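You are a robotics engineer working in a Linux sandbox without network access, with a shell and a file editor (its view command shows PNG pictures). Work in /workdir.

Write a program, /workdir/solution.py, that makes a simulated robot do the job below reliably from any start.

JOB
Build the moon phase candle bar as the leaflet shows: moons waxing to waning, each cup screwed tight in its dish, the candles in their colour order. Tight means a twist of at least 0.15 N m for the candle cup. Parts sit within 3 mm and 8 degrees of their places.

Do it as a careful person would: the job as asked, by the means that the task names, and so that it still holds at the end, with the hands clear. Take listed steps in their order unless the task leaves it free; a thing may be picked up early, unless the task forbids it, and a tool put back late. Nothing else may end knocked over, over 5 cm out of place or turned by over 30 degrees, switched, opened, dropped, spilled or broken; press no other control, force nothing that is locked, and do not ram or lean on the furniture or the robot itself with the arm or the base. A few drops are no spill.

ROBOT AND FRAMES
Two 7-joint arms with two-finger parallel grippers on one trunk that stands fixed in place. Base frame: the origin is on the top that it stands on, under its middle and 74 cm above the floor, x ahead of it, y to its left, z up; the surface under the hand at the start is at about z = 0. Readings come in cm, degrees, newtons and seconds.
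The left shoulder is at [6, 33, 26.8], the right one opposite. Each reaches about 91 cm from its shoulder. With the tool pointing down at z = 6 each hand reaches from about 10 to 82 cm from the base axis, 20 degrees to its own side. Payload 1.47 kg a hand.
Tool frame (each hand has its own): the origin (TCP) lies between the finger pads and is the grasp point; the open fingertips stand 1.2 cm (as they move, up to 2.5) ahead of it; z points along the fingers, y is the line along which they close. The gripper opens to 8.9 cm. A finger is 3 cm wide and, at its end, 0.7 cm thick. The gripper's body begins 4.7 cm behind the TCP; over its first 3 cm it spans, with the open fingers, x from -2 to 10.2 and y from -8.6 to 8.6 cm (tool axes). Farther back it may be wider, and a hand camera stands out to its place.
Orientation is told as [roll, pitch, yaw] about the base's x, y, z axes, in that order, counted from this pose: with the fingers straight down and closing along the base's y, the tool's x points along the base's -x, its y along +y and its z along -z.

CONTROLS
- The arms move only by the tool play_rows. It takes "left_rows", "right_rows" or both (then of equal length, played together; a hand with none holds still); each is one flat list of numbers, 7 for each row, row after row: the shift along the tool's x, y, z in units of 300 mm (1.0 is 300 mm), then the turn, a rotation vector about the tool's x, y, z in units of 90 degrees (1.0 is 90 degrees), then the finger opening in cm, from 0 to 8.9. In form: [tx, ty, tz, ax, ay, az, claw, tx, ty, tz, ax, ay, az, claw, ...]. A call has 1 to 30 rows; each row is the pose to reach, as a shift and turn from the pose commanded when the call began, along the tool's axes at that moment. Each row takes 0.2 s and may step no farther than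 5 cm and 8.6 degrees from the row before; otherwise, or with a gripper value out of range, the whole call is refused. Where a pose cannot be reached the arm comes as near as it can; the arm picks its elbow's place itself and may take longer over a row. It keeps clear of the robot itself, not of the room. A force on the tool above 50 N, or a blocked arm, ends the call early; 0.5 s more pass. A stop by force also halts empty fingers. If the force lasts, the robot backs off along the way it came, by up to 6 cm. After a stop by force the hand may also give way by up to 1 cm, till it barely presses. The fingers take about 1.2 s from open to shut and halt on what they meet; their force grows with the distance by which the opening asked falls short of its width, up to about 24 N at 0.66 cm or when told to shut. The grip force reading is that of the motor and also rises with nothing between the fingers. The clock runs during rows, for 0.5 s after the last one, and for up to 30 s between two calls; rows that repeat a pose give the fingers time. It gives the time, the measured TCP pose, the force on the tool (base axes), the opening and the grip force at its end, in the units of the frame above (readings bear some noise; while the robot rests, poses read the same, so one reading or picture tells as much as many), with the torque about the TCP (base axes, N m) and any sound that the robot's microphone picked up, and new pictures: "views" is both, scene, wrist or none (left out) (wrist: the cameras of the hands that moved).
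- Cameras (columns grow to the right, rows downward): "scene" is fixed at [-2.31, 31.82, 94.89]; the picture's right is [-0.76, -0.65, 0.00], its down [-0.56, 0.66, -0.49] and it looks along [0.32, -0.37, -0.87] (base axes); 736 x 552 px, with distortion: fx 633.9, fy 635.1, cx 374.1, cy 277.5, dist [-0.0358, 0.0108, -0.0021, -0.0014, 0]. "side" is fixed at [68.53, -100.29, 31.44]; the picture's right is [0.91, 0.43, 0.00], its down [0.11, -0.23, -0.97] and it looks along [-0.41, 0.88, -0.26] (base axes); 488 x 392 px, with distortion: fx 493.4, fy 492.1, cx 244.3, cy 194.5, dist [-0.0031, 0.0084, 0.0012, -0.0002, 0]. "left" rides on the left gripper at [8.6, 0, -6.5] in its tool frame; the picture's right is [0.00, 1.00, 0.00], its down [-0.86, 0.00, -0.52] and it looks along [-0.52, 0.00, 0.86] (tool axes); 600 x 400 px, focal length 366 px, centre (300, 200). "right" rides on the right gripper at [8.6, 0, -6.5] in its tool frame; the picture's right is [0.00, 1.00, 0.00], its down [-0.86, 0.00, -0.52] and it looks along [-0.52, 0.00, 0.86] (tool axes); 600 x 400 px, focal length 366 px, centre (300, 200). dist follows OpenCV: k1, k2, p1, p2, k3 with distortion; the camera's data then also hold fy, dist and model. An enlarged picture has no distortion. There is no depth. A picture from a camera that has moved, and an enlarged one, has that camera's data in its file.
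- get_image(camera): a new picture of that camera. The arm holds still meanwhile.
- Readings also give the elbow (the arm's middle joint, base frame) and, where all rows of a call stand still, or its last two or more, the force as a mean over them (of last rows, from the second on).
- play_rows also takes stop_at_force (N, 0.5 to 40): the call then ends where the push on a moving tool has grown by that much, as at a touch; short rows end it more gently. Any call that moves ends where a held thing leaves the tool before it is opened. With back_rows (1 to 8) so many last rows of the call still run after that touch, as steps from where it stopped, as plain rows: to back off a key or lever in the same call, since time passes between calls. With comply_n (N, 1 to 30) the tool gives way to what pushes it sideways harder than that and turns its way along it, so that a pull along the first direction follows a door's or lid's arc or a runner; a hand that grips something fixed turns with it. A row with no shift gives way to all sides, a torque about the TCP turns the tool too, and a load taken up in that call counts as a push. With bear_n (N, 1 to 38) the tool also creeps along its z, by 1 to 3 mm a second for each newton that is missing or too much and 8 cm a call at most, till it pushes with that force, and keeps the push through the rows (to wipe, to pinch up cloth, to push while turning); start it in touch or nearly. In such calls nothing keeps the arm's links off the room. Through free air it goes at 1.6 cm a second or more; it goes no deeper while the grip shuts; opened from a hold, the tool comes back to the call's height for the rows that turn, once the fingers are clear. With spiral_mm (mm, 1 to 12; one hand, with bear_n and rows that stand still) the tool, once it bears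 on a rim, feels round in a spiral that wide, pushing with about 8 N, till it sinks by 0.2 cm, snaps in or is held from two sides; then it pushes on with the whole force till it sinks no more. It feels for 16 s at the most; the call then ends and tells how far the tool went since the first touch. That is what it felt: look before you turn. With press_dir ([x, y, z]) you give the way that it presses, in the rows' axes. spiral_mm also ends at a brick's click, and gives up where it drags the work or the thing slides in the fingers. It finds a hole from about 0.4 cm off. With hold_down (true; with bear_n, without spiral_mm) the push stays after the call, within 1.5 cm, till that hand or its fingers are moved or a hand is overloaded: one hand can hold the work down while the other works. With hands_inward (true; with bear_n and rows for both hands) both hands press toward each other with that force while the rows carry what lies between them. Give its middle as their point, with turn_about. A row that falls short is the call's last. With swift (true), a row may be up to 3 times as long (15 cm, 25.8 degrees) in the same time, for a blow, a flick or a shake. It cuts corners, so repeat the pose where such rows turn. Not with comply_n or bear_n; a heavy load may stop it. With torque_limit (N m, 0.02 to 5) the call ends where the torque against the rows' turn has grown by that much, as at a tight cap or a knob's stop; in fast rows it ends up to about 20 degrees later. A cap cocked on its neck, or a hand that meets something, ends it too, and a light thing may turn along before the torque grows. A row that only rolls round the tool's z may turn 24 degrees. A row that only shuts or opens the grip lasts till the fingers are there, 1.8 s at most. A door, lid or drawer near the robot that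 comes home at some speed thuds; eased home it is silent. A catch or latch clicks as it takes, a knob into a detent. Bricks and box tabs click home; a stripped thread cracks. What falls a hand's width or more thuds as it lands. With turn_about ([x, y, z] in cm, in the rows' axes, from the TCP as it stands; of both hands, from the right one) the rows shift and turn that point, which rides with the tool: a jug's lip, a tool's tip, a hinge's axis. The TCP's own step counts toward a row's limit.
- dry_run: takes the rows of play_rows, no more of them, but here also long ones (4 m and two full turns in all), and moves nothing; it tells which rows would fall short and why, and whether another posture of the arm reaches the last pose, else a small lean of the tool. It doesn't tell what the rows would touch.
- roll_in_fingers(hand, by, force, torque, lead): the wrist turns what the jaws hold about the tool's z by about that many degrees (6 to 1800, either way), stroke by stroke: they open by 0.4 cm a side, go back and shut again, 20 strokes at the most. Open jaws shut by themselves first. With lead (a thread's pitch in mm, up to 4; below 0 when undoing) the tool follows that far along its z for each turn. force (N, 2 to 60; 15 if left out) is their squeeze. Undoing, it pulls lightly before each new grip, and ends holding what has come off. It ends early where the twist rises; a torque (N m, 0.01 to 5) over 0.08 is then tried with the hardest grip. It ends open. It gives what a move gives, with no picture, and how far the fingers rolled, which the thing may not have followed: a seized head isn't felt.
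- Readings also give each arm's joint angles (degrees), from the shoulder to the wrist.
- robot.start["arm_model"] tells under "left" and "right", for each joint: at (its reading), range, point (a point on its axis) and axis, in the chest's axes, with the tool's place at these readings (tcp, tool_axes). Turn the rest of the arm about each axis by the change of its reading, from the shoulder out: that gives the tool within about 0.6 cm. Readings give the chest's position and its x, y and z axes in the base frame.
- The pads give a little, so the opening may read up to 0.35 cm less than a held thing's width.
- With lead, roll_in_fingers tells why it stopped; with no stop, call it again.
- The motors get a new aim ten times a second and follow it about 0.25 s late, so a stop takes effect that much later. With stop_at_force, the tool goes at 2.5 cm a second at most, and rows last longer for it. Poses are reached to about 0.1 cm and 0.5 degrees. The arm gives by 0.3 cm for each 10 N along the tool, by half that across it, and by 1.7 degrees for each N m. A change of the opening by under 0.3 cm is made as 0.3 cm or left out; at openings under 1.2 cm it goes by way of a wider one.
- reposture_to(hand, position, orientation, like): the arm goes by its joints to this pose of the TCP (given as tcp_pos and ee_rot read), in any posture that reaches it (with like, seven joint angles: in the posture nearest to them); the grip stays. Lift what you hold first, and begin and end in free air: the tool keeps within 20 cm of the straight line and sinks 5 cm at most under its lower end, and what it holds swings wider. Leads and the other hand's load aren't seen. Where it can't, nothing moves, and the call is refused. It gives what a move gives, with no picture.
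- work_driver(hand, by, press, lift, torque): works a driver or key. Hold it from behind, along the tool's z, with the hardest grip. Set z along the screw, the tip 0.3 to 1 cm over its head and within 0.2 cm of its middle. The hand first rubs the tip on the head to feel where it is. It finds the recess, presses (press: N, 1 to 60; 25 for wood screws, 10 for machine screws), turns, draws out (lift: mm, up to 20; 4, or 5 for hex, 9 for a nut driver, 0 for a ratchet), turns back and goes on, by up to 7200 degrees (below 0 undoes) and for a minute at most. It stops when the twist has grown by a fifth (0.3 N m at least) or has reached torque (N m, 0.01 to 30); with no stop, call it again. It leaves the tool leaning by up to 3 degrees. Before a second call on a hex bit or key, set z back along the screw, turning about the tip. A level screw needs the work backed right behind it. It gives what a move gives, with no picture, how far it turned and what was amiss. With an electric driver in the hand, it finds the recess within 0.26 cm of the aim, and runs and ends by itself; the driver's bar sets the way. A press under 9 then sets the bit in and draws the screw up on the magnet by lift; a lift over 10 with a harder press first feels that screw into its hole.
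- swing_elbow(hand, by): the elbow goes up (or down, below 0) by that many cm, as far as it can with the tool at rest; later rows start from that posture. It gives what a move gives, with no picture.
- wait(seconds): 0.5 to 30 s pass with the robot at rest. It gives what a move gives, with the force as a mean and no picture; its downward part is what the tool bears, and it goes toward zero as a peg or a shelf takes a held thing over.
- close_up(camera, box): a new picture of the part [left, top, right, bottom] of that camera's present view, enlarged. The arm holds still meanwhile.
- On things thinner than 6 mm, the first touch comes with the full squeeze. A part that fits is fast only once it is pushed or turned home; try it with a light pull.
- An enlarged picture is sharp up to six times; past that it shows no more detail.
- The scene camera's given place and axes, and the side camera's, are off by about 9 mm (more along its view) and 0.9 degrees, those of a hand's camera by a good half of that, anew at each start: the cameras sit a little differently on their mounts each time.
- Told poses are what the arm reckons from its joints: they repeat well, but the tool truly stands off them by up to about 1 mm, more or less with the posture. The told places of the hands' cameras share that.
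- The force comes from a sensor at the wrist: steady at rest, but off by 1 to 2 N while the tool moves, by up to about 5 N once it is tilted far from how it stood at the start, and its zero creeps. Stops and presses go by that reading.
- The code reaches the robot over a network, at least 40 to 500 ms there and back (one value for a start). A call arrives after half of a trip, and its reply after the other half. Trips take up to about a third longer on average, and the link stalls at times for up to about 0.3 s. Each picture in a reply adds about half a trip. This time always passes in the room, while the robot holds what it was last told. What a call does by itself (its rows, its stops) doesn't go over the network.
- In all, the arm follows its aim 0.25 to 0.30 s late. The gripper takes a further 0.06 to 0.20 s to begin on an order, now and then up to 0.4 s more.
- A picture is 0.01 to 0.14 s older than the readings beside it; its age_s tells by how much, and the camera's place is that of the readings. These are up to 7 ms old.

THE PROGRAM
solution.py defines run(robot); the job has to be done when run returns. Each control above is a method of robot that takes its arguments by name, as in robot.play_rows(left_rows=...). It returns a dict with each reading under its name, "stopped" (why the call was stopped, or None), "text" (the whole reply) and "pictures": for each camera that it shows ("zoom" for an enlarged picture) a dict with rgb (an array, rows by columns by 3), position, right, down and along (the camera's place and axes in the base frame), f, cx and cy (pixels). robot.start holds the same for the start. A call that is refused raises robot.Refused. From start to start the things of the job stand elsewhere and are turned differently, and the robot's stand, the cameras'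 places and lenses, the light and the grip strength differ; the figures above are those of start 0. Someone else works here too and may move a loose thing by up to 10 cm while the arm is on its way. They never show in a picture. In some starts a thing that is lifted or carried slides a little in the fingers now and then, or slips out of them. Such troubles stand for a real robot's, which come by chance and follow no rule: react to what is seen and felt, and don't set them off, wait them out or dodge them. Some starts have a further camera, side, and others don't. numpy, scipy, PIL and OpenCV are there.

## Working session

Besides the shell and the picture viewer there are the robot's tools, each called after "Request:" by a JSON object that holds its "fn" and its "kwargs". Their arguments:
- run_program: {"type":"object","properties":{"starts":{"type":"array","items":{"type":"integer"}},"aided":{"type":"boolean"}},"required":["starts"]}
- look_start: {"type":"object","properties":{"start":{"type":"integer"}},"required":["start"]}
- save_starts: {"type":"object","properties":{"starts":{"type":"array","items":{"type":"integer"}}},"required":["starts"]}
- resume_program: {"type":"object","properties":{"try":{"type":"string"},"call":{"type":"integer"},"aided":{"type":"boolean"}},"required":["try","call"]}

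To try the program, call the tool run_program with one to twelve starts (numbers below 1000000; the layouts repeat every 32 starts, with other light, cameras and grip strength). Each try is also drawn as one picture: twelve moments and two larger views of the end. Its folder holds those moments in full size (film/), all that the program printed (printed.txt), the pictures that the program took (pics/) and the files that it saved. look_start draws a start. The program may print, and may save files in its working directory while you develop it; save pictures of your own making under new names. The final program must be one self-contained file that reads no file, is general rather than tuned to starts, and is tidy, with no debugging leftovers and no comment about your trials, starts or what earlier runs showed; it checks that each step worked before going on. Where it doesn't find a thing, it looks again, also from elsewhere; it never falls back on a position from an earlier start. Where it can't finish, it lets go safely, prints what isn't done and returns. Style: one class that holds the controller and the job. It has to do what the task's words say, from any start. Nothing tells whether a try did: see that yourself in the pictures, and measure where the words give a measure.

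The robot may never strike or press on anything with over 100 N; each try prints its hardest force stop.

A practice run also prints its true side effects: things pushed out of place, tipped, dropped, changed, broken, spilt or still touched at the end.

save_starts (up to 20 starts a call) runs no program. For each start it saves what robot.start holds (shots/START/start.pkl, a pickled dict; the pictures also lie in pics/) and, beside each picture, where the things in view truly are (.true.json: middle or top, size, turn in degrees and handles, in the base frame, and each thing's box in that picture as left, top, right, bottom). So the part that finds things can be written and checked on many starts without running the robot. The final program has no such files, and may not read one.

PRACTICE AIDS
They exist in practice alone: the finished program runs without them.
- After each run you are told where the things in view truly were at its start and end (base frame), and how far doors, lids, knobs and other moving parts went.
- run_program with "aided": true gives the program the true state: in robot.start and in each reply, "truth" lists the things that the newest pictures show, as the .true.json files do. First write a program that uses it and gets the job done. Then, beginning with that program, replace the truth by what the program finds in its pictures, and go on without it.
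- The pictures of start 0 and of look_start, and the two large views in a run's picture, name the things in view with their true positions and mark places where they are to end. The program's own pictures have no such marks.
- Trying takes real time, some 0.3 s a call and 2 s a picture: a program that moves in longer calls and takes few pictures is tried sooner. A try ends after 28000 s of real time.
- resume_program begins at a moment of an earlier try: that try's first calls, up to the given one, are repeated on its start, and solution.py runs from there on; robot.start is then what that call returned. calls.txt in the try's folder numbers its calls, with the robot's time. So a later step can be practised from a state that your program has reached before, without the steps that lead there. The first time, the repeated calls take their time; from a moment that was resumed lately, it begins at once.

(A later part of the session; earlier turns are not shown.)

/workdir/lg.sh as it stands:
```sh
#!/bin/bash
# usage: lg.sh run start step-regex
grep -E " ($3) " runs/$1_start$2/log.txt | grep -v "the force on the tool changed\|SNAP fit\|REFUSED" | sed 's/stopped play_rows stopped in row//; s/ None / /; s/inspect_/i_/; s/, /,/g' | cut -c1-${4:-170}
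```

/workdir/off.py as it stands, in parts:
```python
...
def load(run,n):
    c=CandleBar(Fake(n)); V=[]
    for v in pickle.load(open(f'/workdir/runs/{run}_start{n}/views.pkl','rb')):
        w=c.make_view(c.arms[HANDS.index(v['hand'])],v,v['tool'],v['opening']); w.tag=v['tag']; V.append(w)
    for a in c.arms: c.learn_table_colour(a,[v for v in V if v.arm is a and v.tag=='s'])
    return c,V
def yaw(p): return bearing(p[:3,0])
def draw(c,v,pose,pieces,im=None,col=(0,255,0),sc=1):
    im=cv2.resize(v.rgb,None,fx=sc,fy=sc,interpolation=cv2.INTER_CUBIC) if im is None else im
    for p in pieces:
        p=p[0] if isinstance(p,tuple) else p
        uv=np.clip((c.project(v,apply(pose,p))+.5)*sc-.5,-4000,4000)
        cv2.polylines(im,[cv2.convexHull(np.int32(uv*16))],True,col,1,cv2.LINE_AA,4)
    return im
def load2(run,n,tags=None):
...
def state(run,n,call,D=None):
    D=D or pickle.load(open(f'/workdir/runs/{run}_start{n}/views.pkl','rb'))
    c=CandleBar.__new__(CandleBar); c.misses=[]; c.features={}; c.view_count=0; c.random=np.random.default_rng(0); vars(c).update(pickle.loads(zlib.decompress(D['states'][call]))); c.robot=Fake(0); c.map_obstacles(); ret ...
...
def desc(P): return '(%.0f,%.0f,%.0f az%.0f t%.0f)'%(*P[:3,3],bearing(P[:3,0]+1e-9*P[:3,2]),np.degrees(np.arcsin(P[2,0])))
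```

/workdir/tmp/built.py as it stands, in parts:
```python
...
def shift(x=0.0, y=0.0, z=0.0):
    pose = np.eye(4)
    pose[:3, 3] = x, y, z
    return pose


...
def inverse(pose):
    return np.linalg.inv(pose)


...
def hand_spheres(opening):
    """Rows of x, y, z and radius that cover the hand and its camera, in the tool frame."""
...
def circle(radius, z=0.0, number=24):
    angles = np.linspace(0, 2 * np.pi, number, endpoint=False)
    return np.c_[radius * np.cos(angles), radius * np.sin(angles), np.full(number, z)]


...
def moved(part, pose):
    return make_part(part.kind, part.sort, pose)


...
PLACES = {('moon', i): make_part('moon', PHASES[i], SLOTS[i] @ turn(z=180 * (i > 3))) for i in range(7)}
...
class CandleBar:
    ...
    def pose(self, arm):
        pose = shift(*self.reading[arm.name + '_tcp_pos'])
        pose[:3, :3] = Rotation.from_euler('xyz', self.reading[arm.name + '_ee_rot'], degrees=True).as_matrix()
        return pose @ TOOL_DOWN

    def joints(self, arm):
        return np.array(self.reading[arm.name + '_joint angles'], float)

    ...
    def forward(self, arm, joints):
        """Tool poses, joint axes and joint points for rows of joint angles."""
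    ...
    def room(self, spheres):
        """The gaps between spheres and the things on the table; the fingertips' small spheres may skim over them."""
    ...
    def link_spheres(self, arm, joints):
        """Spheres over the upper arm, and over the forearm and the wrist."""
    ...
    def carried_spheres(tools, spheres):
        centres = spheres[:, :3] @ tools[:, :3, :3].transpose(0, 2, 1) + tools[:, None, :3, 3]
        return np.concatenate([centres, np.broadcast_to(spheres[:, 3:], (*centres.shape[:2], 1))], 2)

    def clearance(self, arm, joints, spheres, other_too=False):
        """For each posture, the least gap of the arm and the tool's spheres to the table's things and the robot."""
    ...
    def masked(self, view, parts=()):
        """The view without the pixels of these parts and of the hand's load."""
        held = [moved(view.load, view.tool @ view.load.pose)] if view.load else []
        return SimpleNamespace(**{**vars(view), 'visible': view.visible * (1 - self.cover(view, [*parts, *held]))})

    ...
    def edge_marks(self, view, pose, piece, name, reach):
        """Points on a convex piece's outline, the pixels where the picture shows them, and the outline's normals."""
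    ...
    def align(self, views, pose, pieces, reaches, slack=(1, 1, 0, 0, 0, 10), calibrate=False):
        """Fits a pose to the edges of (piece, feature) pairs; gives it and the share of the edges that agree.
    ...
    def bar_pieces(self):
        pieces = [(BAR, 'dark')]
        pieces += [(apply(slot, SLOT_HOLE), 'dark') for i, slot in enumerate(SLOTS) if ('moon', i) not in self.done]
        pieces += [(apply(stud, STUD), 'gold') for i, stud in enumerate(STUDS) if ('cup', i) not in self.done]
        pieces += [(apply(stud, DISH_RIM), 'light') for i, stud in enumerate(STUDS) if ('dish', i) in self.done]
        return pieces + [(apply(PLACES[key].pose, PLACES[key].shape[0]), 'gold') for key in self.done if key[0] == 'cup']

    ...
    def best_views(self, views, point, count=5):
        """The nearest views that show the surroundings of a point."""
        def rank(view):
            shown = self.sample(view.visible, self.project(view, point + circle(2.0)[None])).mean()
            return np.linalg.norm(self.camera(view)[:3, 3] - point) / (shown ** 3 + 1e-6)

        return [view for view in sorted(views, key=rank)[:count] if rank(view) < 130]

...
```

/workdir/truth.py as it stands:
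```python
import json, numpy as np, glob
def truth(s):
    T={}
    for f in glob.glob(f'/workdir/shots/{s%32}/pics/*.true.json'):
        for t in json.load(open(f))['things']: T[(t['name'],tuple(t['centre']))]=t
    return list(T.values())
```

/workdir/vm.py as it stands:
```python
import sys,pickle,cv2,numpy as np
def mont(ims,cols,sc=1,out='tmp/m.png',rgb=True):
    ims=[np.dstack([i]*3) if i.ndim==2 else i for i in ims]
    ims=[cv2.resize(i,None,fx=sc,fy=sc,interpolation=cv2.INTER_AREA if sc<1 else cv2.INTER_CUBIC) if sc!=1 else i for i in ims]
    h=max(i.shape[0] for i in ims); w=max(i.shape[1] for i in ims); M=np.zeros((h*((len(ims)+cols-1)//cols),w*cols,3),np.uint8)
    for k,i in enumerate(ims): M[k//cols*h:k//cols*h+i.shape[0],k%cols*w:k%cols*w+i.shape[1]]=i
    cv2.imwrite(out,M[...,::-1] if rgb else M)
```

```bash
cd /workdir; cat > tmp/a.py <<'EOF'
exec(open('/workdir/off.py').read())
c,V=load2('036',77)
c2=state('036',77,423)
views=[v for v in V if 423<v.n<=448]
c.bar,c.done,c.parts=c2.bar,c2.done,[]
best=c.best_views(views,c.bar[:3,3],4)
print([ (v.n,desc(v.tool)) for v in best], c.bar[:3,3], yaw(c.bar))
tall=[PLACES[key] for key in c.done if key[0] in ('moon','candle')]
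for offset in [np.zeros(3), *circle(0.5, number=6), *circle(1.0, number=10), *circle(1.6, number=14)]:
    start=c.bar@shift(*offset)
    clear=[c.masked(view,[moved(part,start@part.pose) for part in tall]) for view in best]
    bar,ag=c.align(clear,start,c.bar_pieces(),(8,4,2))
    d=inverse(c.bar)@bar; print(offset[:2],'%.2f'%ag,d[:2,3],'%.1f'%yaw(d))
ims=[draw(c,v,c.bar,c.bar_pieces()) for v in best]
ims+=[ims[0]*0]*(4-len(ims))
cv2.imwrite('/workdir/tmp/m.png',np.vstack([np.hstack(ims[:2]),np.hstack(ims[2:])])[...,::-1])
EOF
python tmp/a.py; grep -E "^60[0-9] " runs/036_start77/log.txt | cut -c1-250;  grep -h "fingers rolled" runs/036_start*/log.txt | cut -c1-150 | awk '{print}' | grep -v "twist" | head -70
```

```text
[(427, '(55,-15,42 az20 t18)')] [ 23.33 -30.79   0.  ] -89.26746086979857
[0. 0.] 0.30 [-0.3   0.92] 8.3
[0.5 0. ] 0.23 [0.24 0.03] -2.3
[0.25 0.43] 0.30 [0.12 0.23] -0.0
[-0.25  0.43] 0.37 [0.09 0.24] 0.2
[-0.5  0. ] 0.23 [0.16 0.18] -0.7
[-0.25 -0.43] 0.23 [0.19 0.14] -1.3
[ 0.25 -0.43] 0.23 [ 0.26 -0.01] -2.9
[1. 0.] 0.27 [0.26 0.02] -2.6
[0.81 0.59] 0.40 [0.01 0.44] 2.4
[0.31 0.95] 0.43 [-0.33  0.96] 8.8
[-0.31  0.95] 0.53 [-0.94  1.65] 18.2
[-0.81  0.59] 0.37 [-0.87  1.56] 17.1
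[-1.  0.] 0.27 [0.13 0.21] -0.1
[-0.81 -0.59] 0.10 [0.35 0.36] -3.1
[-0.31 -0.95] 0.13 [ 0.06 -0.25] -1.0
[ 0.31 -0.95] 0.00 [ 0.31 -0.95] 0.0
[ 0.81 -0.59] 0.17 [ 0.36 -0.29] -5.7
[1.6 0. ] 0.07 [1.38 0.21] -3.7
[1.44 0.69] 0.43 [0.19 0.12] -1.3
[1.   1.25] 0.50 [-0.14  0.64] 5.1
[0.36 1.56] 0.53 [-0.03  0.47] 3.1
[-0.36  1.56] 0.42 [-1.73  2.23] 28.2
[-1.    1.25] 0.07 [-1.68  0.91] 38.3
[-1.44  0.69] 0.33 [-0.09  0.53] 4.1
[-1.6  0. ] 0.00 [-1.6 -0. ] 0.0
[-1.44 -0.69] 0.03 [-1.18 -1.16] 6.8
[-1.   -1.25] 0.03 [-0.76 -1.43] 3.2
[-0.36 -1.56] 0.03 [-0.38 -1.54] -0.3
[ 0.36 -1.56] 0.00 [ 0.36 -1.56] 0.0
[ 1.   -1.25] 0.00 [ 1.   -1.25] 0.0
[ 1.44 -0.69] 0.00 [ 1.44 -0.69] 0.0
601 t1118 cup1 ['fingers rolled: 550.0', 'strokes: 7'] [21.73, -26.61, 6.79] q [-52, -27, 57, 163, -142, -39, 130]
602 t1186 cup1 ['fingers rolled: 640.0', 'strokes: 8'] [22.23, -26.67, 6.75] q [-56, -30, 60, 163, -139, -40, 106]
603 t1206 cup1 stopped roll_in_fingers the twist at the wrist rose to the torque asked for [22.21, -26.71, 6.7] F [0.5, 0.1, -0.4] w 3.69
603 t1206 cup1 ['fingers rolled: 1.0', 'strokes: 2'] [22.21, -26.71, 6.7] q [-27, -14, 41, 159, -164, -32, 30]
606 t1210 cup1 bar d [0.96, 1.19] -2.87
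606 t1210 cup1 shows ('cup', 1) [0.66]
606 t1210 cup2 SNAP real 2570
606 t1210 cup2 vias 1
583 t1030 cup0 ['fingers rolled: 940.0', 'strokes: 6'] [17.43, -19.83, 6.41] q [-33, -31, 63, 163, -136, -41, 152]
584 t1056 cup0 ['fingers rolled: 145.0', 'strokes: 3'] [17.39, -19.83, 6.42] q [-32, -28, 63, 162, -139, -40, 108]
663 t1272 cup1 ['fingers rolled: 980.0', 'strokes: 6'] [17.47, -9.88, 6.46] q [24, 18, 51, 133, -23, 38, -140]
664 t1296 cup1 ['fingers rolled: 104.0', 'strokes: 3'] [17.47, -9.83, 6.45] q [39, 14, 36, 133, -14, 37, -40]
710 t1440 cup2 ['fingers rolled: 1020.0', 'strokes: 7'] [17.58, 0.2, 6.55] q [54, -5, 17, 154, 3, 31, -158]
711 t1463 cup2 ['fingers rolled: 62.0', 'strokes: 3'] [17.58, 0.18, 6.54] q [46, -5, 25, 154, 4, 31, -61]
766 t1623 cup3 ['fingers rolled: 980.0', 'strokes: 6'] [17.71, 10.26, 6.47] q [63, 12, 11, 133, -3, 36, 157]
767 t1649 cup3 ['fingers rolled: 122.0', 'strokes: 3'] [17.67, 10.26, 6.43] q [52, 13, 23, 133, -7, 36, 71]
364 t681 cup0 ['fingers rolled: 1020.0', 'strokes: 7'] [23.08, -10.85, 6.49] q [4, -28, 56, 164, 39, 39, 174]
365 t703 cup0 ['fingers rolled: 63.0', 'strokes: 3'] [23.05, -10.82, 6.46] q [20, -22, 38, 166, 25, 34, 90]
489 t1005 cup1 ['fingers rolled: 1070.0', 'strokes: 7'] [23.1, -20.9, 6.52] q [29, 43, 52, 103, -41, 54, -161]
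490 t1028 cup1 ['fingers rolled: 54.0', 'strokes: 2'] [23.12, -20.94, 6.52] q [54, 31, 20, 105, -14, 46, 4]
544 t1186 cup2 ['fingers rolled: 630.0', 'strokes: 7'] [23.13, -30.89, 6.6] q [-69, -27, 59, 162, -141, -39, 151]
545 t1254 cup2 ['fingers rolled: 508.0', 'strokes: 8'] [23.25, -30.9, 6.38] q [-64, -22, 57, 161, -148, -35, 73]
597 t1401 cup3 ['fingers rolled: 980.0', 'strokes: 6'] [23.34, -40.93, 6.55] q [-119, -49, 71, 164, -120, -55, 160]
598 t1426 cup3 ['fingers rolled: 146.0', 'strokes: 3'] [23.31, -40.88, 6.53] q [-112, -34, 68, 161, -131, -44, 108]
389 t734 cup0 ['fingers rolled: 800.0', 'strokes: 9'] [11.78, 13.45, 6.66] q [97, -46, -36, 179, -36, 46, -176]
390 t769 cup0 ['fingers rolled: 284.0', 'strokes: 4'] [11.78, 13.53, 6.5] q [77, -42, -6, 181, -6, 40, -69]
437 t910 cup1 ['fingers rolled: 1070.0', 'strokes: 7'] [14.78, 3.99, 6.39] q [126, -22, -58, 161, -34, 36, -175]
438 t931 cup1 ['fingers rolled: 11.0', 'strokes: 2'] [14.76, 3.94, 6.36] q [94, -14, -22, 162, -10, 31, -34]
494 t1088 cup2 ['fingers rolled: 1020.0', 'strokes: 7'] [17.98, -5.55, 6.44] q [13, -24, 60, 161, 36, 37, 172]
495 t1112 cup2 ['fingers rolled: 100.0', 'strokes: 3'] [18.01, -5.56, 6.45] q [33, -16, 37, 162, 18, 33, 60]
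605 t1502 cup3 ['fingers rolled: 1020.0', 'strokes: 7'] [20.82, -14.89, 6.53] q [126, 62, -100, 156, -110, -68, 118]
606 t1528 cup3 ['fingers rolled: 63.0', 'strokes: 3'] [20.83, -14.91, 6.5] q [132, 20, -94, 149, -146, -37, 56]
348 t662 cup0 ['fingers rolled: 980.0', 'strokes: 6'] [23.02, -11.79, 6.47] q [22, 24, 49, 125, -29, 42, -139]
349 t687 cup0 ['fingers rolled: 130.0', 'strokes: 3'] [23.12, -11.72, 6.47] q [33, 20, 37, 126, -20, 39, -65]
408 t853 cup1 ['fingers rolled: 1070.0', 'strokes: 7'] [23.31, -21.68, 6.45] q [30, 44, 51, 101, -41, 55, -160]
409 t874 cup1 ['fingers rolled: 20.0', 'strokes: 2'] [23.32, -21.73, 6.46] q [51, 34, 25, 102, -18, 48, -23]
464 t1039 cup2 ['fingers rolled: 700.0', 'strokes: 8'] [23.51, -31.76, 6.5] q [-82, -36, 65, 164, -131, -45, 144]
465 t1097 cup2 ['fingers rolled: 425.0', 'strokes: 7'] [23.47, -31.79, 6.37] q [-68, -21, 58, 160, -149, -35, 59]
519 t1252 cup3 ['fingers rolled: 990.0', 'strokes: 7'] [23.83, -41.66, 6.65] q [-123, -55, 74, 163, -116, -61, 165]
520 t1275 cup3 ['fingers rolled: 84.0', 'strokes: 3'] [23.85, -41.64, 6.58] q [-117, -37, 72, 160, -128, -47, 104]
392 t684 cup0 ['fingers rolled: 1080.0', 'strokes: 7'] [20.5, -15.88, 6.61] q [19, 37, 59, 116, -42, 51, -167]
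393 t706 cup0 ['fingers rolled: 44.0', 'strokes: 2'] [20.5, -15.93, 6.6] q [48, 23, 27, 118, -16, 42, 1]
601 t1118 cup1 ['fingers rolled: 550.0', 'strokes: 7'] [21.73, -26.61, 6.79] q [-52, -27, 57, 163, -142, -39, 130]
602 t1186 cup1 ['fingers rolled: 640.0', 'strokes: 8'] [22.23, -26.67, 6.75] q [-56, -30, 60, 163, -139, -40, 106]
603 t1206 cup1 ['fingers rolled: 1.0', 'strokes: 2'] [22.21, -26.71, 6.7] q [-27, -14, 41, 159, -164, -32, 30]
683 t1408 cup2 ['fingers rolled: 900.0', 'strokes: 6'] [21.91, -36.68, 6.42] q [42, -17, -44, 161, 158, -33, -25]
684 t1440 cup2 ['fingers rolled: 182.0', 'strokes: 4'] [21.99, -36.61, 6.38] q [79, -51, -67, 168, 121, -56, -139]
731 t1577 cup3 ['fingers rolled: 880.0', 'strokes: 6'] [21.63, -46.64, 6.42] q [-52, -40, 16, 180, 17, 40, 95]
732 t1611 cup3 ['fingers rolled: 213.0', 'strokes: 4'] [21.65, -46.62, 6.4] q [-34, -40, -12, 180, -11, 39, -10]
350 t642 cup0 ['fingers rolled: 1000.0', 'strokes: 7'] [24.58, 22.86, 6.61] q [62, -48, -49, 176, -47, 50, -174]
351 t666 cup0 ['fingers rolled: 82.0', 'strokes: 3'] [24.56, 22.87, 6.58] q [51, -42, -33, 178, -32, 43, -119]
397 t807 cup1 ['fingers rolled: 1060.0', 'strokes: 7'] [24.79, 12.92, 6.39] q [92, -28, -53, 166, -38, 38, -175]
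398 t828 cup1 ['fingers rolled: 20.0', 'strokes: 2'] [24.8, 12.92, 6.37] q [63, -20, -19, 168, -12, 32, -46]
443 t972 cup2 ['fingers rolled: 1020.0', 'strokes: 7'] [25.06, 2.96, 6.39] q [42, -4, 16, 152, 1, 31, -152]
444 t995 cup2 ['fingers rolled: 62.0', 'strokes: 3'] [25.0, 2.92, 6.37] q [36, -3, 22, 152, 2, 31, -53]
490 t1141 cup3 ['fingers rolled: 980.0', 'strokes: 6'] [25.48, -7.03, 6.36] q [18, -11, 37, 158, 14, 31, 152]
491 t1166 cup3 ['fingers rolled: 132.0', 'strokes: 3'] [25.37, -7.06, 6.38] q [13, -12, 43, 158, 15, 32, 65]
380 t794 cup0 ['fingers rolled: 970.0', 'strokes: 6'] [21.3, 28.45, 6.53] q [108, -52, -66, 170, 121, -57, -169]
381 t819 cup0 ['fingers rolled: 146.0', 'strokes: 3'] [21.3, 28.46, 6.49] q [95, -33, -58, 166, 136, -42, -105]
430 t980 cup1 ['fingers rolled: 1073.0', 'strokes: 8'] [21.17, 18.52, 6.42] q [56, -39, -18, 179, -19, 40, -115]
482 t1144 cup2 ['fingers rolled: 1020.0', 'strokes: 7'] [20.99, 8.6, 6.4] q [61, 11, 9, 134, -3, 35, 163]
483 t1167 cup2 ['fingers rolled: 83.0', 'strokes: 3'] [20.93, 8.55, 6.36] q [51, 11, 20, 134, -7, 35, 79]
541 t1338 cup3 ['fingers rolled: 1000.0', 'strokes: 7'] [20.83, -1.49, 6.38] q [31, -5, 35, 153, 6, 31, 146]
542 t1362 cup3 ['fingers rolled: 101.0', 'strokes: 3'] [20.84, -1.48, 6.37] q [38, -5, 28, 153, 5, 31, 21]
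366 t627 cup0 ['fingers rolled: 1030.0', 'strokes: 7'] [24.28, 7.25, 6.54] q [55, -11, -1, 160, -1, 31, -163]
367 t650 cup0 ['fingers rolled: 55.0', 'strokes: 2'] [24.23, 7.3, 6.53] q [34, -12, 22, 160, 8, 31, 3]
435 t824 cup1 ['fingers rolled: 1030.0', 'strokes: 7'] [24.46, -2.59, 6.37] q [29, 5, 34, 143, -6, 33, -152]
436 t847 cup1 ['fingers rolled: 63.0', 'strokes: 3'] [24.5, -2.62, 6.37] q [34, 5, 29, 143, -4, 33, -52]
484 t988 cup2 ['fingers rolled: 1020.0', 'strokes: 7'] [24.8, -12.62, 6.46] q [4, -27, 51, 166, 36, 37, 170]
485 t1013 cup2 ['fingers rolled: 99.0', 'strokes: 3'] [24.74, -12.58, 6.46] q [23, -21, 28, 167, 18, 33, 62]
552 t1189 cup3 ['fingers rolled: 1080.0', 'strokes: 7'] [24.99, -22.45, 6.46] q [5, -40, 36, 177, 34, 42, 157]
553 t1209 cup3 ['fingers rolled: 21.0', 'strokes: 2'] [24.97, -22.48, 6.43] q [26, -36, 4, 178, 4, 37, 25]
394 t866 cup0 ['fingers rolled: 990.0', 'strokes: 7'] [25.07, 26.81, 6.5] q [117, -55, -75, 162, 115, -62, -160]
395 t890 cup0 ['fingers rolled: 129.0', 'strokes: 3'] [25.14, 26.78, 6.44] q [109, -32, -72, 159, 132, -43, -82]
443 t1052 cup1 ['fingers rolled: 1050.0', 'strokes: 7'] [24.96, 16.8, 6.4] q [76, -33, -46, 171, -38, 39, -175]
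444 t1075 cup1 ['fingers rolled: 44.0', 'strokes: 2'] [24.97, 16.77, 6.4] q [44, -26, -4, 173, -3, 33, -17]
533 t1324 cup2 ['fingers rolled: 1020.0', 'strokes: 7'] [24.68, 6.78, 6.39] q [57, 11, 8, 134, -2, 36, 158]
534 t1348 cup2 ['fingers rolled: 85.0', 'strokes: 3'] [24.64, 6.77, 6.38] q [46, 11, 18, 134, -5, 36, 73]
```

View /workdir/tmp/m.png

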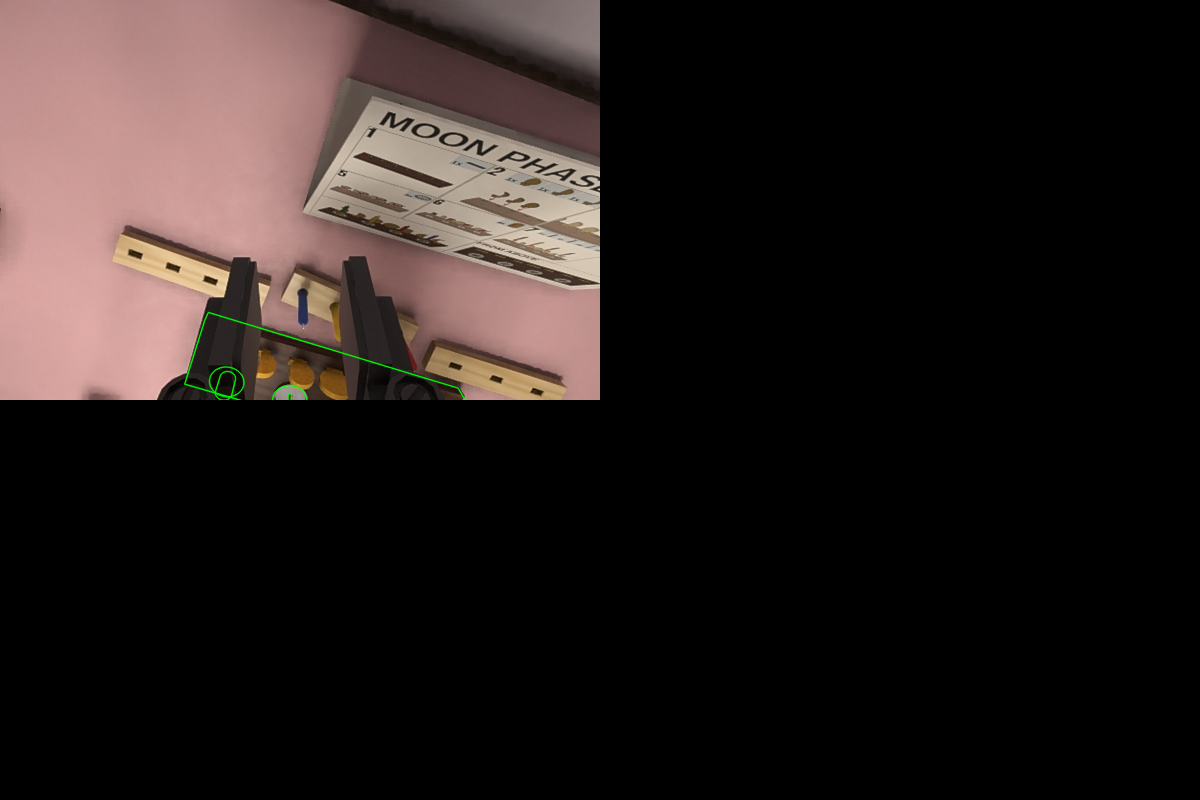

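```bash
cd /workdir; ./lg.sh 036 74 cup1 200 | grep -v "vias\|SNAP" | head -24; echo; ./lg.sh 036 82 cup0 200 | grep -v "vias\|SNAP" | head -16; echo;  ./lg.sh 036 82 cup2 200 | grep -v "vias\|SNAP" | head -24; echo; ./lg.sh 036 75 cup3 200 | grep -v "SNAP" | head -50
```

```text
370 t708 cup1 sight i_cup cup [13.46,-13.65,1.2] ax [0.79,0.61,0.0] d [0.08,0.23] score 0.84
372 t711 cup1 sight i_cup cup [13.36,-13.7,1.2] ax [0.77,0.63,0.0] d [-0.11,-0.06] score 0.84
372 t711 cup1 stage to [28.0,16.0,1.2] ax [1.0,0.0,0.0]
372 t711 cup1 take left cup cost 0.69 tilt -0.0 q [81,11,0,126,0,42,120]
382 t758 cup1 sight take cup [13.42,-13.83,1.2] ax [-0.78,-0.62,-0.0] d [0.06,-0.13] score 0.88
386 t769 cup1 held w 2.37
392 t779 cup1 lower -0.03 F [-0.6,0.3,0.8]
396 t785 cup1 sight i_cup cup [28.25,15.88,1.2] ax [0.87,0.49,0.0] d [0.25,-0.12] score 0.87
398 t787 cup1 sight i_cup cup [28.31,15.76,1.2] ax [0.86,0.51,0.0] d [0.06,-0.12] score 0.83
398 t787 cup1 stage to [26.0,12.0,1.55] ax [0.0,0.0,1.0]
398 t787 cup1 take right cup cost 0.59 tilt -35.0 q [77,10,-5,137,-75,22,-69]
408 t808 cup1 sight take cup [28.24,15.91,1.2] ax [-0.85,-0.52,-0.0] d [-0.07,0.15] score 0.85
412 t818 cup1 held w 2.37
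419 t832 cup1 lower -0.16 F [0.7,1.1,0.4]
425 t842 cup1 sight i_cup cup [25.97,12.02,1.55] ax [0.0,0.0,1.0] d [-0.03,0.02] score 0.89
427 t845 cup1 sight i_cup cup [26.02,12.02,1.55] ax [0.0,0.0,1.0] d [0.04,0.0] score 0.87
427 t845 cup1 take left cup cost 0.57 tilt 0.0 q [46,-25,0,162,0,43,1]
434 t857 cup1 sight take cup [26.08,11.91,1.55] ax [0.0,0.0,1.0] d [0.07,-0.11] score 0.8
437 t864 cup1 SETBACK the cup is not in the hand
464 t896 cup1 bar d [-0.08,-0.24] -0.81
464 t896 cup1 stock 12 2s cagr(42,-29)64 caye(42,-24)64 care(41,-34)60 cabl(43,-19)68 cu(47,-57)78 cu(9,-61)75 cu(21,6)72
466 t902 cup1 sight i_cup cup [20.9,5.51,1.55] ax [0.0,0.0,1.0] d [-0.07,-0.04] score 0.87
468 t905 cup1 sight i_cup cup [20.87,5.54,1.55] ax [0.0,0.0,1.0] d [-0.03,0.04] score 0.87
468 t905 cup1 take left cup cost 0.57 tilt 0.0 q [62,-19,0,158,0,41,-28]

307 t624 cup0 sight i_cup cup [21.72,59.39,1.2] ax [-0.58,0.81,0.0] d [-0.0,-0.1] score 0.89
309 t628 cup0 sight i_cup cup [21.72,59.4,1.2] ax [-0.57,0.82,0.0] d [0.0,0.01] score 0.88
309 t628 cup0 stage to [30.0,58.0,1.55] ax [0.0,0.0,1.0]
309 t628 cup0 take left cup cost 3.56 tilt -35.0 q [-27,-15,-1,162,-49,50,-45]
313 t638 cup0 sight take cup [21.65,59.56,1.2] ax [0.56,-0.83,-0.0] d [-0.07,0.16] score 0.82
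316 t647 cup0 SETBACK the cup is not in the hand
344 t695 cup0 bar d [-0.06,0.09] 0.13
344 t695 cup0 stock 12 2s cagr(38,10)67 caye(38,16)66 care(38,5)59 cabl(37,21)66 cu(22,50)78 cu(30,39)77 cu(11,-11)73 cu(15,18)71
348 t706 cup0 sight i_cup cup [22.01,49.7,1.2] ax [-0.35,0.94,0.0] d [0.01,-0.05] score 0.88
350 t709 cup0 sight i_cup cup [22.04,49.67,1.2] ax [-0.38,0.93,0.0] d [0.02,-0.02] score 0.87
350 t709 cup0 stage to [30.0,58.0,1.55] ax [0.0,0.0,1.0]
350 t709 cup0 take left cup cost 5.29 tilt -35.0 q [22,-32,-27,171,-51,66,-33]
354 t721 cup0 sight take cup [21.96,49.78,1.2] ax [0.37,-0.93,-0.0] d [-0.08,0.11] score 0.81
358 t734 cup0 held w 2.36
366 t749 cup0 lower -0.01 F [1.0,-0.3,-1.3]
371 t759 cup0 sight i_cup cup [30.23,58.08,1.55] ax [0.0,0.0,1.0] d [0.23,0.08] score 0.85

449 t1082 cup2 sight i_cup cup [14.89,17.74,1.2] ax [0.74,0.67,0.0] d [-0.33,-0.1] score 0.84
451 t1085 cup2 sight i_cup cup [14.88,17.75,1.2] ax [0.74,0.67,0.0] d [-0.02,0.01] score 0.86
451 t1085 cup2 stage to [36.0,-18.0,1.55] ax [0.0,0.0,1.0]
451 t1085 cup2 take left cup cost 2.58 tilt -25.0 q [119,-33,-28,167,-34,68,-21]
455 t1096 cup2 sight take cup [14.98,17.91,1.2] ax [-0.72,-0.69,-0.0] d [0.1,0.16] score 0.87
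459 t1107 cup2  6 (left hand): the held thing left the tool; the comman [13.82,16.81,6.18] F [0.2,-1.2,0.0] w 1.37
459 t1107 cup2 SETBACK the cup is not in the hand
486 t1151 cup2 bar d [-0.0,0.03] 0.27
486 t1151 cup2 stock 12 2s cagr(38,10)65 caye(38,16)64 care(38,5)56 cabl(37,21)66 cu(11,-11)72 cu(15,17)72
488 t1158 cup2 sight i_cup cup [14.93,17.7,1.2] ax [0.72,0.69,0.0] d [0.02,0.28] score 0.82
492 t1168 cup2 sight i_cup cup [14.8,17.55,1.2] ax [0.7,0.72,0.0] d [-0.13,-0.15] score 0.83
492 t1168 cup2 stage to [36.0,-18.0,1.55] ax [0.0,0.0,1.0]
492 t1168 cup2 take right cup cost 3.67 tilt -25.0 q [95,6,-10,140,-47,20,-99]
496 t1181 cup2 sight take cup [14.96,17.64,1.2] ax [-0.69,-0.72,-0.0] d [0.16,0.08] score 0.86
500 t1193 cup2 held w 2.36
509 t1212 cup2 lower -0.11 F [-1.0,1.3,-0.1]
514 t1223 cup2 sight i_cup cup [35.54,-18.26,1.2] ax [0.74,0.68,0.0] d [-0.46,-0.26] score 0.87
516 t1226 cup2 sight i_cup cup [36.02,-17.83,1.55] ax [0.0,0.0,1.0] d [0.48,0.42] score 0.86
516 t1226 cup2 take right cup cost 0.04 tilt 0.0 q [27,-14,0,154,0,41,-3]
520 t1231 cup2 sight take cup [35.97,-17.81,1.55] ax [0.0,0.0,1.0] d [-0.05,0.03] score 0.83
524 t1243 cup2 held w 2.39
529 t1248 cup2 bar d [-0.06,-0.07] -0.07
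531 t1257 cup2 lower -0.02 F [0.6,0.8,-2.4]
533 t1324 cup2 ['fingers rolled: 1020.0','strokes: 7'] [24.68,6.78,6.39] q [57,11,8,134,-2,36,158]

501 t1120 cup3 sight i_cup cup [16.06,-39.78,1.2] ax [0.02,1.0,0.0] d [-0.06,-0.01] score 0.88
503 t1122 cup3 sight i_cup cup [16.06,-39.79,1.2] ax [-0.01,1.0,0.0] d [-0.01,-0.01] score 0.89
503 t1122 cup3 stage to [50.0,-36.0,1.2] ax [-0.87,0.5,0.0]
503 t1122 cup3 take right cup cost 3.44 tilt -25.0 q [-139,-107,71,163,60,132,-41]
504 t1153 cup3 vias 1
507 t1158 cup3 BLOCKED right the arm cannot get down there [-136,-100,71,164,59,126,-37] -> [-139,-107,71,163,60,132,-41]
507 t1158 cup3 stage to [28.0,-48.0,1.2] ax [0.0,1.0,0.0]
507 t1158 cup3 take right cup cost 3.78 tilt -0.0 q [2,-31,-24,167,162,-43,-96]
508 t1189 cup3 vias 1
513 t1198 cup3 BLOCKED right the arm cannot get down there [5,-32,-25,168,161,-43,-93] -> [2,-31,-24,167,162,-43,-96]
513 t1198 cup3 stage to [28.0,-48.0,1.2] ax [0.0,1.0,0.0]
513 t1198 cup3 take right cup cost 3.93 tilt 0.0 q [3,-31,-24,167,162,-43,84]
514 t1229 cup3 vias 1
521 t1241 cup3 BLOCKED right the arm cannot get there [2,-30,-22,166,162,-40,81] -> [3,-31,-24,167,162,-43,84]
521 t1241 cup3 stage to [50.0,-36.0,1.2] ax [-0.87,0.5,0.0]
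521 t1241 cup3 take right cup cost 4.05 tilt -25.0 q [-61,5,-6,149,-167,-51,-167]
522 t1272 cup3 vias 2
531 t1291 cup3 sight take cup [16.02,-39.67,1.2] ax [-0.03,1.0,0.0] d [-0.04,0.12] score 0.9
535 t1301 cup3 held w 2.4
544 t1317 cup3 lower 0.09 F [-0.8,-0.4,-0.3]
548 t1323 cup3 sight i_cup cup [50.24,-35.81,1.2] ax [1.0,0.0,0.0] d [0.24,0.19] score 0.87
550 t1326 cup3 sight i_cup cup [50.12,-35.88,1.2] ax [1.0,-0.01,0.0] d [-0.12,-0.07] score 0.87
550 t1326 cup3 stage to [50.0,-44.0,1.55] ax [0.0,0.0,1.0]
550 t1326 cup3 take right cup cost 5.53 tilt 55.0 q [-1,32,-8,173,-9,-81,1]
551 t1332 cup3 vias 1
556 t1340 cup3 BLOCKED right the arm cannot get there [-84,-41,52,172,-60,-56,54] -> [-1,32,-8,173,-9,-81,1]
556 t1340 cup3 stage to [50.0,-36.0,1.55] ax [0.0,0.0,1.0]
556 t1340 cup3 take right cup cost 7.13 tilt -25.0 q [-10,-7,12,162,32,0,151]
561 t1350 cup3 sight take cup [50.22,-35.81,1.2] ax [-1.0,-0.03,-0.0] d [0.11,0.07] score 0.87
565 t1360 cup3 held w 2.35
566 t1360 cup3 vias 1
572 t1376 cup3 lower -0.04 F [-0.6,-0.7,-0.3]
574 t1379 cup3 vias 1
577 t1385 cup3 sight i_cup cup [50.08,-36.05,1.55] ax [0.0,0.0,1.0] d [0.08,-0.05] score 0.86
579 t1388 cup3 sight i_cup cup [50.03,-35.99,1.55] ax [0.0,0.0,1.0] d [-0.05,0.06] score 0.87
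579 t1388 cup3 take right cup cost 4.17 tilt 0.0 q [-4,5,0,133,0,43,-4]
583 t1393 cup3 sight take cup [49.97,-36.02,1.55] ax [0.0,0.0,1.0] d [-0.06,-0.03] score 0.77
587 t1402 cup3 held w 2.28
588 t1402 cup3 vias 3
599 t1422 cup3 bar d [0.02,0.11] 0.07
601 t1428 cup3 lower 0.64 F [-0.7,-0.1,-0.1]
602 t1429 cup3 press {} 0.61 off [0.05,-0.04]
603 t1435 cup3  5 (right hand): it sank and bears again,or is held fro [20.91,-14.91,6.67] F [-1.3,-0.2,-0.1] w 2.21
603 t1435 cup3 spiral text ['the right tool went since the first touch: [-0.32,0.16,-0.67]','stopped in row 5 (right hand): it sank and bears again,or is held from two sides; the commanded pose is now
603 t1435 cup3 press {'spiral_mm': 3} -0.06 off [-0.28,0.14]
605 t1502 cup3 ['fingers rolled: 1020.0','strokes: 7'] [20.82,-14.89,6.53] q [126,62,-100,156,-110,-68,118]
606 t1528 cup3 stopped roll_in_fingers the twist at the wrist rose to the torque asked for [20.83,-14.91,6.5] F [-0.6,-0.2,-0.3] w 3.48
606 t1528 cup3 ['fingers rolled: 63.0','strokes: 3'] [20.83,-14.91,6.5] q [132,20,-94,149,-146,-37,56]
609 t1531 cup3 bar d [-0.2,-0.11] -0.41
609 t1531 cup3 shows ('cup',3) [0.82]
```

```bash
cd /workdir; cat > tmp/a.py <<'EOF'
exec(open('/workdir/off.py').read())
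D=pickle.load(open('/workdir/runs/036_start78/views.pkl','rb'))
print(list(D['states']))
c=state('036',78,4,D); c.misses=[]
arm=c.arms[0]; q=c.joints(arm)[None]; print(q,desc(c.pose(arm)),c.joints(c.arms[1]), arm.limits)
sp=hand_spheres(8.9); sp[:,3]=np.maximum(sp[:,3],.3)
print('gap',c.clearance(arm,q,sp,True))
up,lo=c.link_spheres(arm,q); hand=c.carried_spheres(c.forward(arm,q)[0],sp)
print('up',c.room(up),up[0,:,:3],'lo',c.room(lo),lo[0,:,:3],'hand',c.room(hand).min())
print([l[0] for l in c.levels])
EOF
python tmp/a.py
```

```text
[4]
[[ 107.8  -46.5  -81.9  105.8  -46.2   84.9 -145.2]] (55,32,25 az180 t0) [-69.4 -22.4  -0.6 117.3  -0.1  85.4   0.1] [[-175.  175.]
 [-116.  118.]
 [-175.  175.]
 [  -3.  181.]
 [-175.  175.]
 [ -95.  178.]
 [-175.  175.]]
gap [-0.3]
up [[ 6.3   6.3   6.3  10.44 14.58 18.72 22.86 27.  ]] [[ 6.   33.   26.8 ]
 [ 0.28 34.83 26.8 ]
 [ 6.   33.   26.8 ]
 [ 8.26 36.63 30.94]
 [10.51 40.26 35.08]
 [12.77 43.89 39.22]
 [15.03 47.53 43.36]
 [17.29 51.16 47.5 ]] lo [[27.   27.39 24.86 21.13 17.98 15.7  14.53 15.2  11.94  8.67  5.41]] [[17.29 51.16 47.5 ]
 [22.55 48.63 47.89]
 [27.82 46.11 48.27]
 [33.09 43.59 48.65]
 [38.35 41.06 49.04]
 [43.62 38.54 49.42]
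 [48.88 36.02 49.8 ]
 [55.12 31.69 49.9 ]
 [55.13 31.69 46.64]
 [55.13 31.69 43.37]
 [55.13 31.69 40.11]] hand -0.3
[np.float64(15.0), np.float64(30.0), np.float64(90.0)]
```

```bash
cd /workdir; cp -r src tmp/src_before_040; cat > tmp/a.py <<'EOF'
exec(open('/workdir/off.py').read())
from multiprocessing import Pool
def f(n):
    c,V=load2('036',n,('fit','confirm'))
    out=[]
    for v in V:
        if v.found is None or isinstance(v.found,tuple): continue
        c.done=v.done; c.bar=v.found
        tall=[PLACES[key] for key in c.done if key[0] in ('moon','candle')]
        w=c.masked(v,[moved(p,c.bar@p.pose) for p in tall])
        tot=sum(len(c.edge_marks(w,c.bar,p,name,2)[3]) for p,name in c.bar_pieces())
        ag=c.align([w],c.bar,c.bar_pieces(),(2,))[1]
        out.append((tot,ag))
    return np.array(out)
with Pool(4) as p: R=np.vstack(p.map(f,[67,74,75,76,77,79,80,81,82]))
print(len(R),np.sort(R[:,0])[:20],np.sort(R[:,1])[:20],np.median(R,0))
EOF
python tmp/a.py; nproc
```

```text
340 [55. 59. 59. 59. 60. 60. 61. 69. 70. 71. 75. 79. 81. 83. 84. 85. 86. 86. 88. 88.] [0.44 0.45 0.46 0.47 0.49 0.5  0.52 0.53 0.54 0.54 0.54 0.55 0.55 0.55 0.55 0.56 0.57 0.57 0.57 0.57] [205.     0.72]
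2
```

Request:
{"fn": "save_starts", "kwargs": {"starts": [78,96,97,98,99,100,101,102,103,104,105,106,107,108,109,110,111,112,113,114]}}

```text
shots/78: start.pkl, pics/000_scene.true.json, pics/000_right.true.json, pics/000_left.true.json, pics/000_side.true.json
shots/96: start.pkl, pics/000_scene.true.json, pics/000_right.true.json, pics/000_left.true.json, pics/000_side.true.json
shots/97: start.pkl, pics/000_scene.true.json, pics/000_right.true.json, pics/000_left.true.json, pics/000_side.true.json
shots/98: start.pkl, pics/000_scene.true.json, pics/000_right.true.json, pics/000_left.true.json, pics/000_side.true.json
shots/99: start.pkl, pics/000_scene.true.json, pics/000_right.true.json, pics/000_left.true.json, pics/000_side.true.json
shots/100: start.pkl, pics/000_scene.true.json, pics/000_right.true.json, pics/000_left.true.json, pics/000_side.true.json
shots/101: start.pkl, pics/000_scene.true.json, pics/000_right.true.json, pics/000_left.true.json, pics/000_side.true.json
shots/102: start.pkl, pics/000_scene.true.json, pics/000_right.true.json, pics/000_left.true.json, pics/000_side.true.json
shots/103: start.pkl, pics/000_scene.true.json, pics/000_right.true.json, pics/000_left.true.json, pics/000_side.true.json
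shots/104: start.pkl, pics/000_scene.true.json, pics/000_right.true.json, pics/000_left.true.json, pics/000_side.true.json
shots/105: start.pkl, pics/000_scene.true.json, pics/000_right.true.json, pics/000_left.true.json, pics/000_side.true.json
shots/106: start.pkl, pics/000_scene.true.json, pics/000_right.true.json, pics/000_left.true.json, pics/000_side.true.json
shots/107: start.pkl, pics/000_scene.true.json, pics/000_right.true.json, pics/000_left.true.json, pics/000_side.true.json
shots/108: start.pkl, pics/000_scene.true.json, pics/000_right.true.json, pics/000_left.true.json, pics/000_side.true.json
shots/109: start.pkl, pics/000_scene.true.json, pics/000_right.true.json, pics/000_left.true.json, pics/000_side.true.json
shots/110: start.pkl, pics/000_scene.true.json, pics/000_right.true.json, pics/000_left.true.json, pics/000_side.true.json
shots/111: start.pkl, pics/000_scene.true.json, pics/000_right.true.json, pics/000_left.true.json, pics/000_side.true.json
shots/112: start.pkl, pics/000_scene.true.json, pics/000_right.true.json, pics/000_left.true.json, pics/000_side.true.json
shots/113: start.pkl, pics/000_scene.true.json, pics/000_right.true.json, pics/000_left.true.json, pics/000_side.true.json
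shots/114: start.pkl, pics/000_scene.true.json, pics/000_right.true.json, pics/000_left.true.json, pics/000_side.true.json
```

```bash
cd /workdir; diff -r src tmp/src_before_040 && echo same; cat > tmp/a.py <<'EOF'
import pickle,glob,numpy as np
for d in sorted(glob.glob('/workdir/shots/*'),key=lambda s:int(s.split('/')[-1])):
    s=pickle.load(open(d+'/start.pkl','rb'))
    print(d.split('/')[-1],np.round(s['left_tcp_pos']).tolist(),np.round(s['left_joint angles']).astype(int).tolist(),np.round(s['right_tcp_pos']).tolist(),np.round(s['right_joint angles']).astype(int).tolist())
EOF
python tmp/a.py
```

```text
same
0 [40.0, 23.0, 27.0] [37, -24, -17, 132, -7, 71, -156] [37.0, -13.0, 35.0] [60, -23, -22, 118, -8, 84, -139]
1 [40.0, 44.0, 33.0] [-35, -25, 13, 124, 6, 80, 156] [53.0, 3.0, 26.0] [25, 24, 16, 81, -7, 75, -139]
2 [44.0, 41.0, 29.0] [-26, -17, 12, 124, 4, 72, 164] [39.0, -3.0, 33.0] [37, -7, 5, 108, 0, 78, -138]
3 [41.0, 22.0, 32.0] [70, -32, -40, 123, -20, 83, -143] [52.0, -6.0, 27.0] [8, 12, 24, 97, -5, 73, -146]
4 [38.0, 52.0, 34.0] [-36, -21, 4, 119, 2, 82, 148] [39.0, 5.0, 34.0] [45, 5, 5, 94, 0, 82, -131]
5 [38.0, 8.0, 35.0] [37, -14, 0, 112, 0, 82, -142] [40.0, -23.0, 27.0] [77, -38, -47, 131, -27, 78, -138]
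6 [46.0, 5.0, 26.0] [27, 3, 9, 109, 0, 68, -145] [28.0, -67.0, 27.0] [-98, -19, 36, 125, 12, 71, 113]
7 [35.0, 17.0, 33.0] [62, -33, -25, 127, -13, 84, -138] [44.0, -13.0, 29.0] [52, -10, -23, 116, -4, 72, -149]
8 [47.0, 42.0, 24.0] [-38, -10, 24, 124, 4, 65, 164] [46.0, -4.0, 35.0] [27, 3, 9, 93, 0, 84, -144]
9 [36.0, 30.0, 35.0] [54, -44, -31, 128, -21, 91, -150] [45.0, -9.0, 27.0] [26, -3, 6, 113, 0, 70, -149]
10 [46.0, -4.0, 22.0] [30, 16, 14, 99, -4, 66, -134] [34.0, -31.0, 34.0] [65, -54, -36, 129, -28, 98, -142]
11 [38.0, 47.0, 33.0] [-46, -28, 17, 125, 8, 82, 149] [39.0, 5.0, 35.0] [45, 4, 4, 91, 0, 84, -131]
12 [46.0, 7.0, 25.0] [29, 1, 5, 112, 0, 67, -146] [40.0, -44.0, 30.0] [-60, -30, 33, 129, 16, 78, 146]
13 [39.0, -6.0, 28.0] [44, 6, 6, 101, -1, 73, -130] [19.0, -71.0, 26.0] [-71, -14, -1, 126, 0, 68, 109]
14 [42.0, 20.0, 28.0] [38, -20, -16, 128, -6, 71, -155] [36.0, -16.0, 34.0] [63, -31, -25, 123, -12, 85, -138]
15 [35.0, 53.0, 35.0] [-43, -25, 7, 120, 3, 84, 143] [46.0, 0.0, 31.0] [30, 8, 10, 93, -2, 78, -139]
16 [38.0, 52.0, 31.0] [-51, -22, 17, 125, 7, 76, 143] [46.0, 1.0, 30.0] [31, 10, 11, 92, -2, 78, -138]
17 [36.0, 15.0, 33.0] [62, -28, -24, 124, -11, 83, -138] [44.0, -16.0, 26.0] [83, -21, -52, 123, -17, 71, -141]
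18 [34.0, 48.0, 33.0] [-53, -33, 19, 128, 10, 84, 142] [51.0, 3.0, 28.0] [26, 20, 15, 83, -5, 77, -138]
19 [46.0, 4.0, 22.0] [22, 5, 14, 112, -1, 63, -143] [15.0, -72.0, 28.0] [-92, -15, 14, 123, 4, 72, 100]
20 [44.0, 14.0, 28.0] [41, -10, -13, 118, -2, 71, -151] [40.0, -23.0, 26.0] [77, -37, -48, 132, -28, 77, -138]
21 [37.0, 12.0, 33.0] [61, -22, -22, 120, -8, 81, -138] [40.0, -23.0, 29.0] [76, -40, -46, 129, -28, 82, -138]
78 [55.0, 32.0, 25.0] [108, -46, -82, 106, -46, 85, -145] [43.0, -18.0, 24.0] [82, -26, -52, 129, -22, 69, -139]
96 [35.0, 18.0, 34.0] [62, -35, -25, 127, -14, 86, -138] [44.0, -15.0, 27.0] [83, -18, -51, 120, -15, 72, -142]
97 [35.0, 49.0, 35.0] [-53, -30, 18, 123, 8, 86, 142] [46.0, 6.0, 27.0] [40, 16, 4, 91, -1, 74, -135]
98 [36.0, 39.0, 31.0] [-48, -39, 27, 133, 17, 83, 151] [46.0, -2.0, 27.0] [26, 6, 12, 103, -1, 71, -141]
99 [39.0, 25.0, 28.0] [79, -48, -48, 132, -33, 85, -134] [49.0, -9.0, 30.0] [20, 2, 10, 103, 0, 75, -150]
100 [40.0, 50.0, 31.0] [-44, -20, 16, 123, 5, 76, 149] [46.0, 8.0, 25.0] [42, 18, 4, 90, -1, 72, -133]
101 [38.0, 8.0, 30.0] [40, -13, -2, 119, 0, 74, -142] [36.0, -16.0, 32.0] [61, -31, -24, 128, -12, 81, -138]
102 [46.0, 3.0, 26.0] [23, 5, 15, 106, -1, 69, -142] [38.0, -27.0, 34.0] [73, -46, -40, 125, -28, 93, -139]
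103 [41.0, 21.0, 28.0] [38, -22, -16, 130, -7, 72, -156] [45.0, -12.0, 28.0] [37, -7, -8, 115, -1, 72, -150]
104 [36.0, 29.0, 33.0] [79, -55, -42, 128, -34, 97, -133] [51.0, -6.0, 26.0] [3, 11, 30, 100, -6, 71, -146]
105 [40.0, 35.0, 32.0] [59, -42, -43, 126, -28, 88, -155] [38.0, -8.0, 33.0] [43, -13, -4, 115, -1, 78, -141]
106 [39.0, 3.0, 28.0] [31, -7, 10, 115, 1, 72, -139] [42.0, -41.0, 32.0] [-61, -30, 38, 123, 18, 82, 151]
107 [37.0, 41.0, 34.0] [-47, -35, 23, 127, 13, 86, 151] [39.0, 5.0, 29.0] [43, 4, 7, 101, 0, 74, -131]
108 [46.0, 2.0, 33.0] [24, 5, 14, 94, -1, 80, -142] [24.0, -69.0, 28.0] [-73, -15, 9, 124, 2, 70, 115]
109 [45.0, -9.0, 28.0] [35, 20, 14, 83, -5, 78, -130] [40.0, -47.0, 33.0] [-60, -27, 30, 122, 13, 82, 145]
110 [41.0, 22.0, 28.0] [37, -24, -17, 130, -7, 73, -156] [43.0, -18.0, 27.0] [82, -27, -50, 125, -22, 74, -139]
111 [38.0, 44.0, 29.0] [-46, -30, 22, 133, 11, 76, 150] [46.0, 1.0, 29.0] [30, 9, 11, 96, -2, 75, -139]
112 [38.0, 40.0, 35.0] [-57, -36, 32, 123, 18, 89, 149] [39.0, 5.0, 29.0] [46, 5, 4, 100, 0, 75, -130]
113 [37.0, 13.0, 31.0] [61, -23, -23, 124, -9, 78, -138] [37.0, -14.0, 33.0] [61, -25, -23, 123, -10, 81, -138]
114 [34.0, 53.0, 35.0] [-52, -26, 13, 121, 6, 85, 139] [39.0, 4.0, 28.0] [44, 3, 5, 105, 0, 72, -132]
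```

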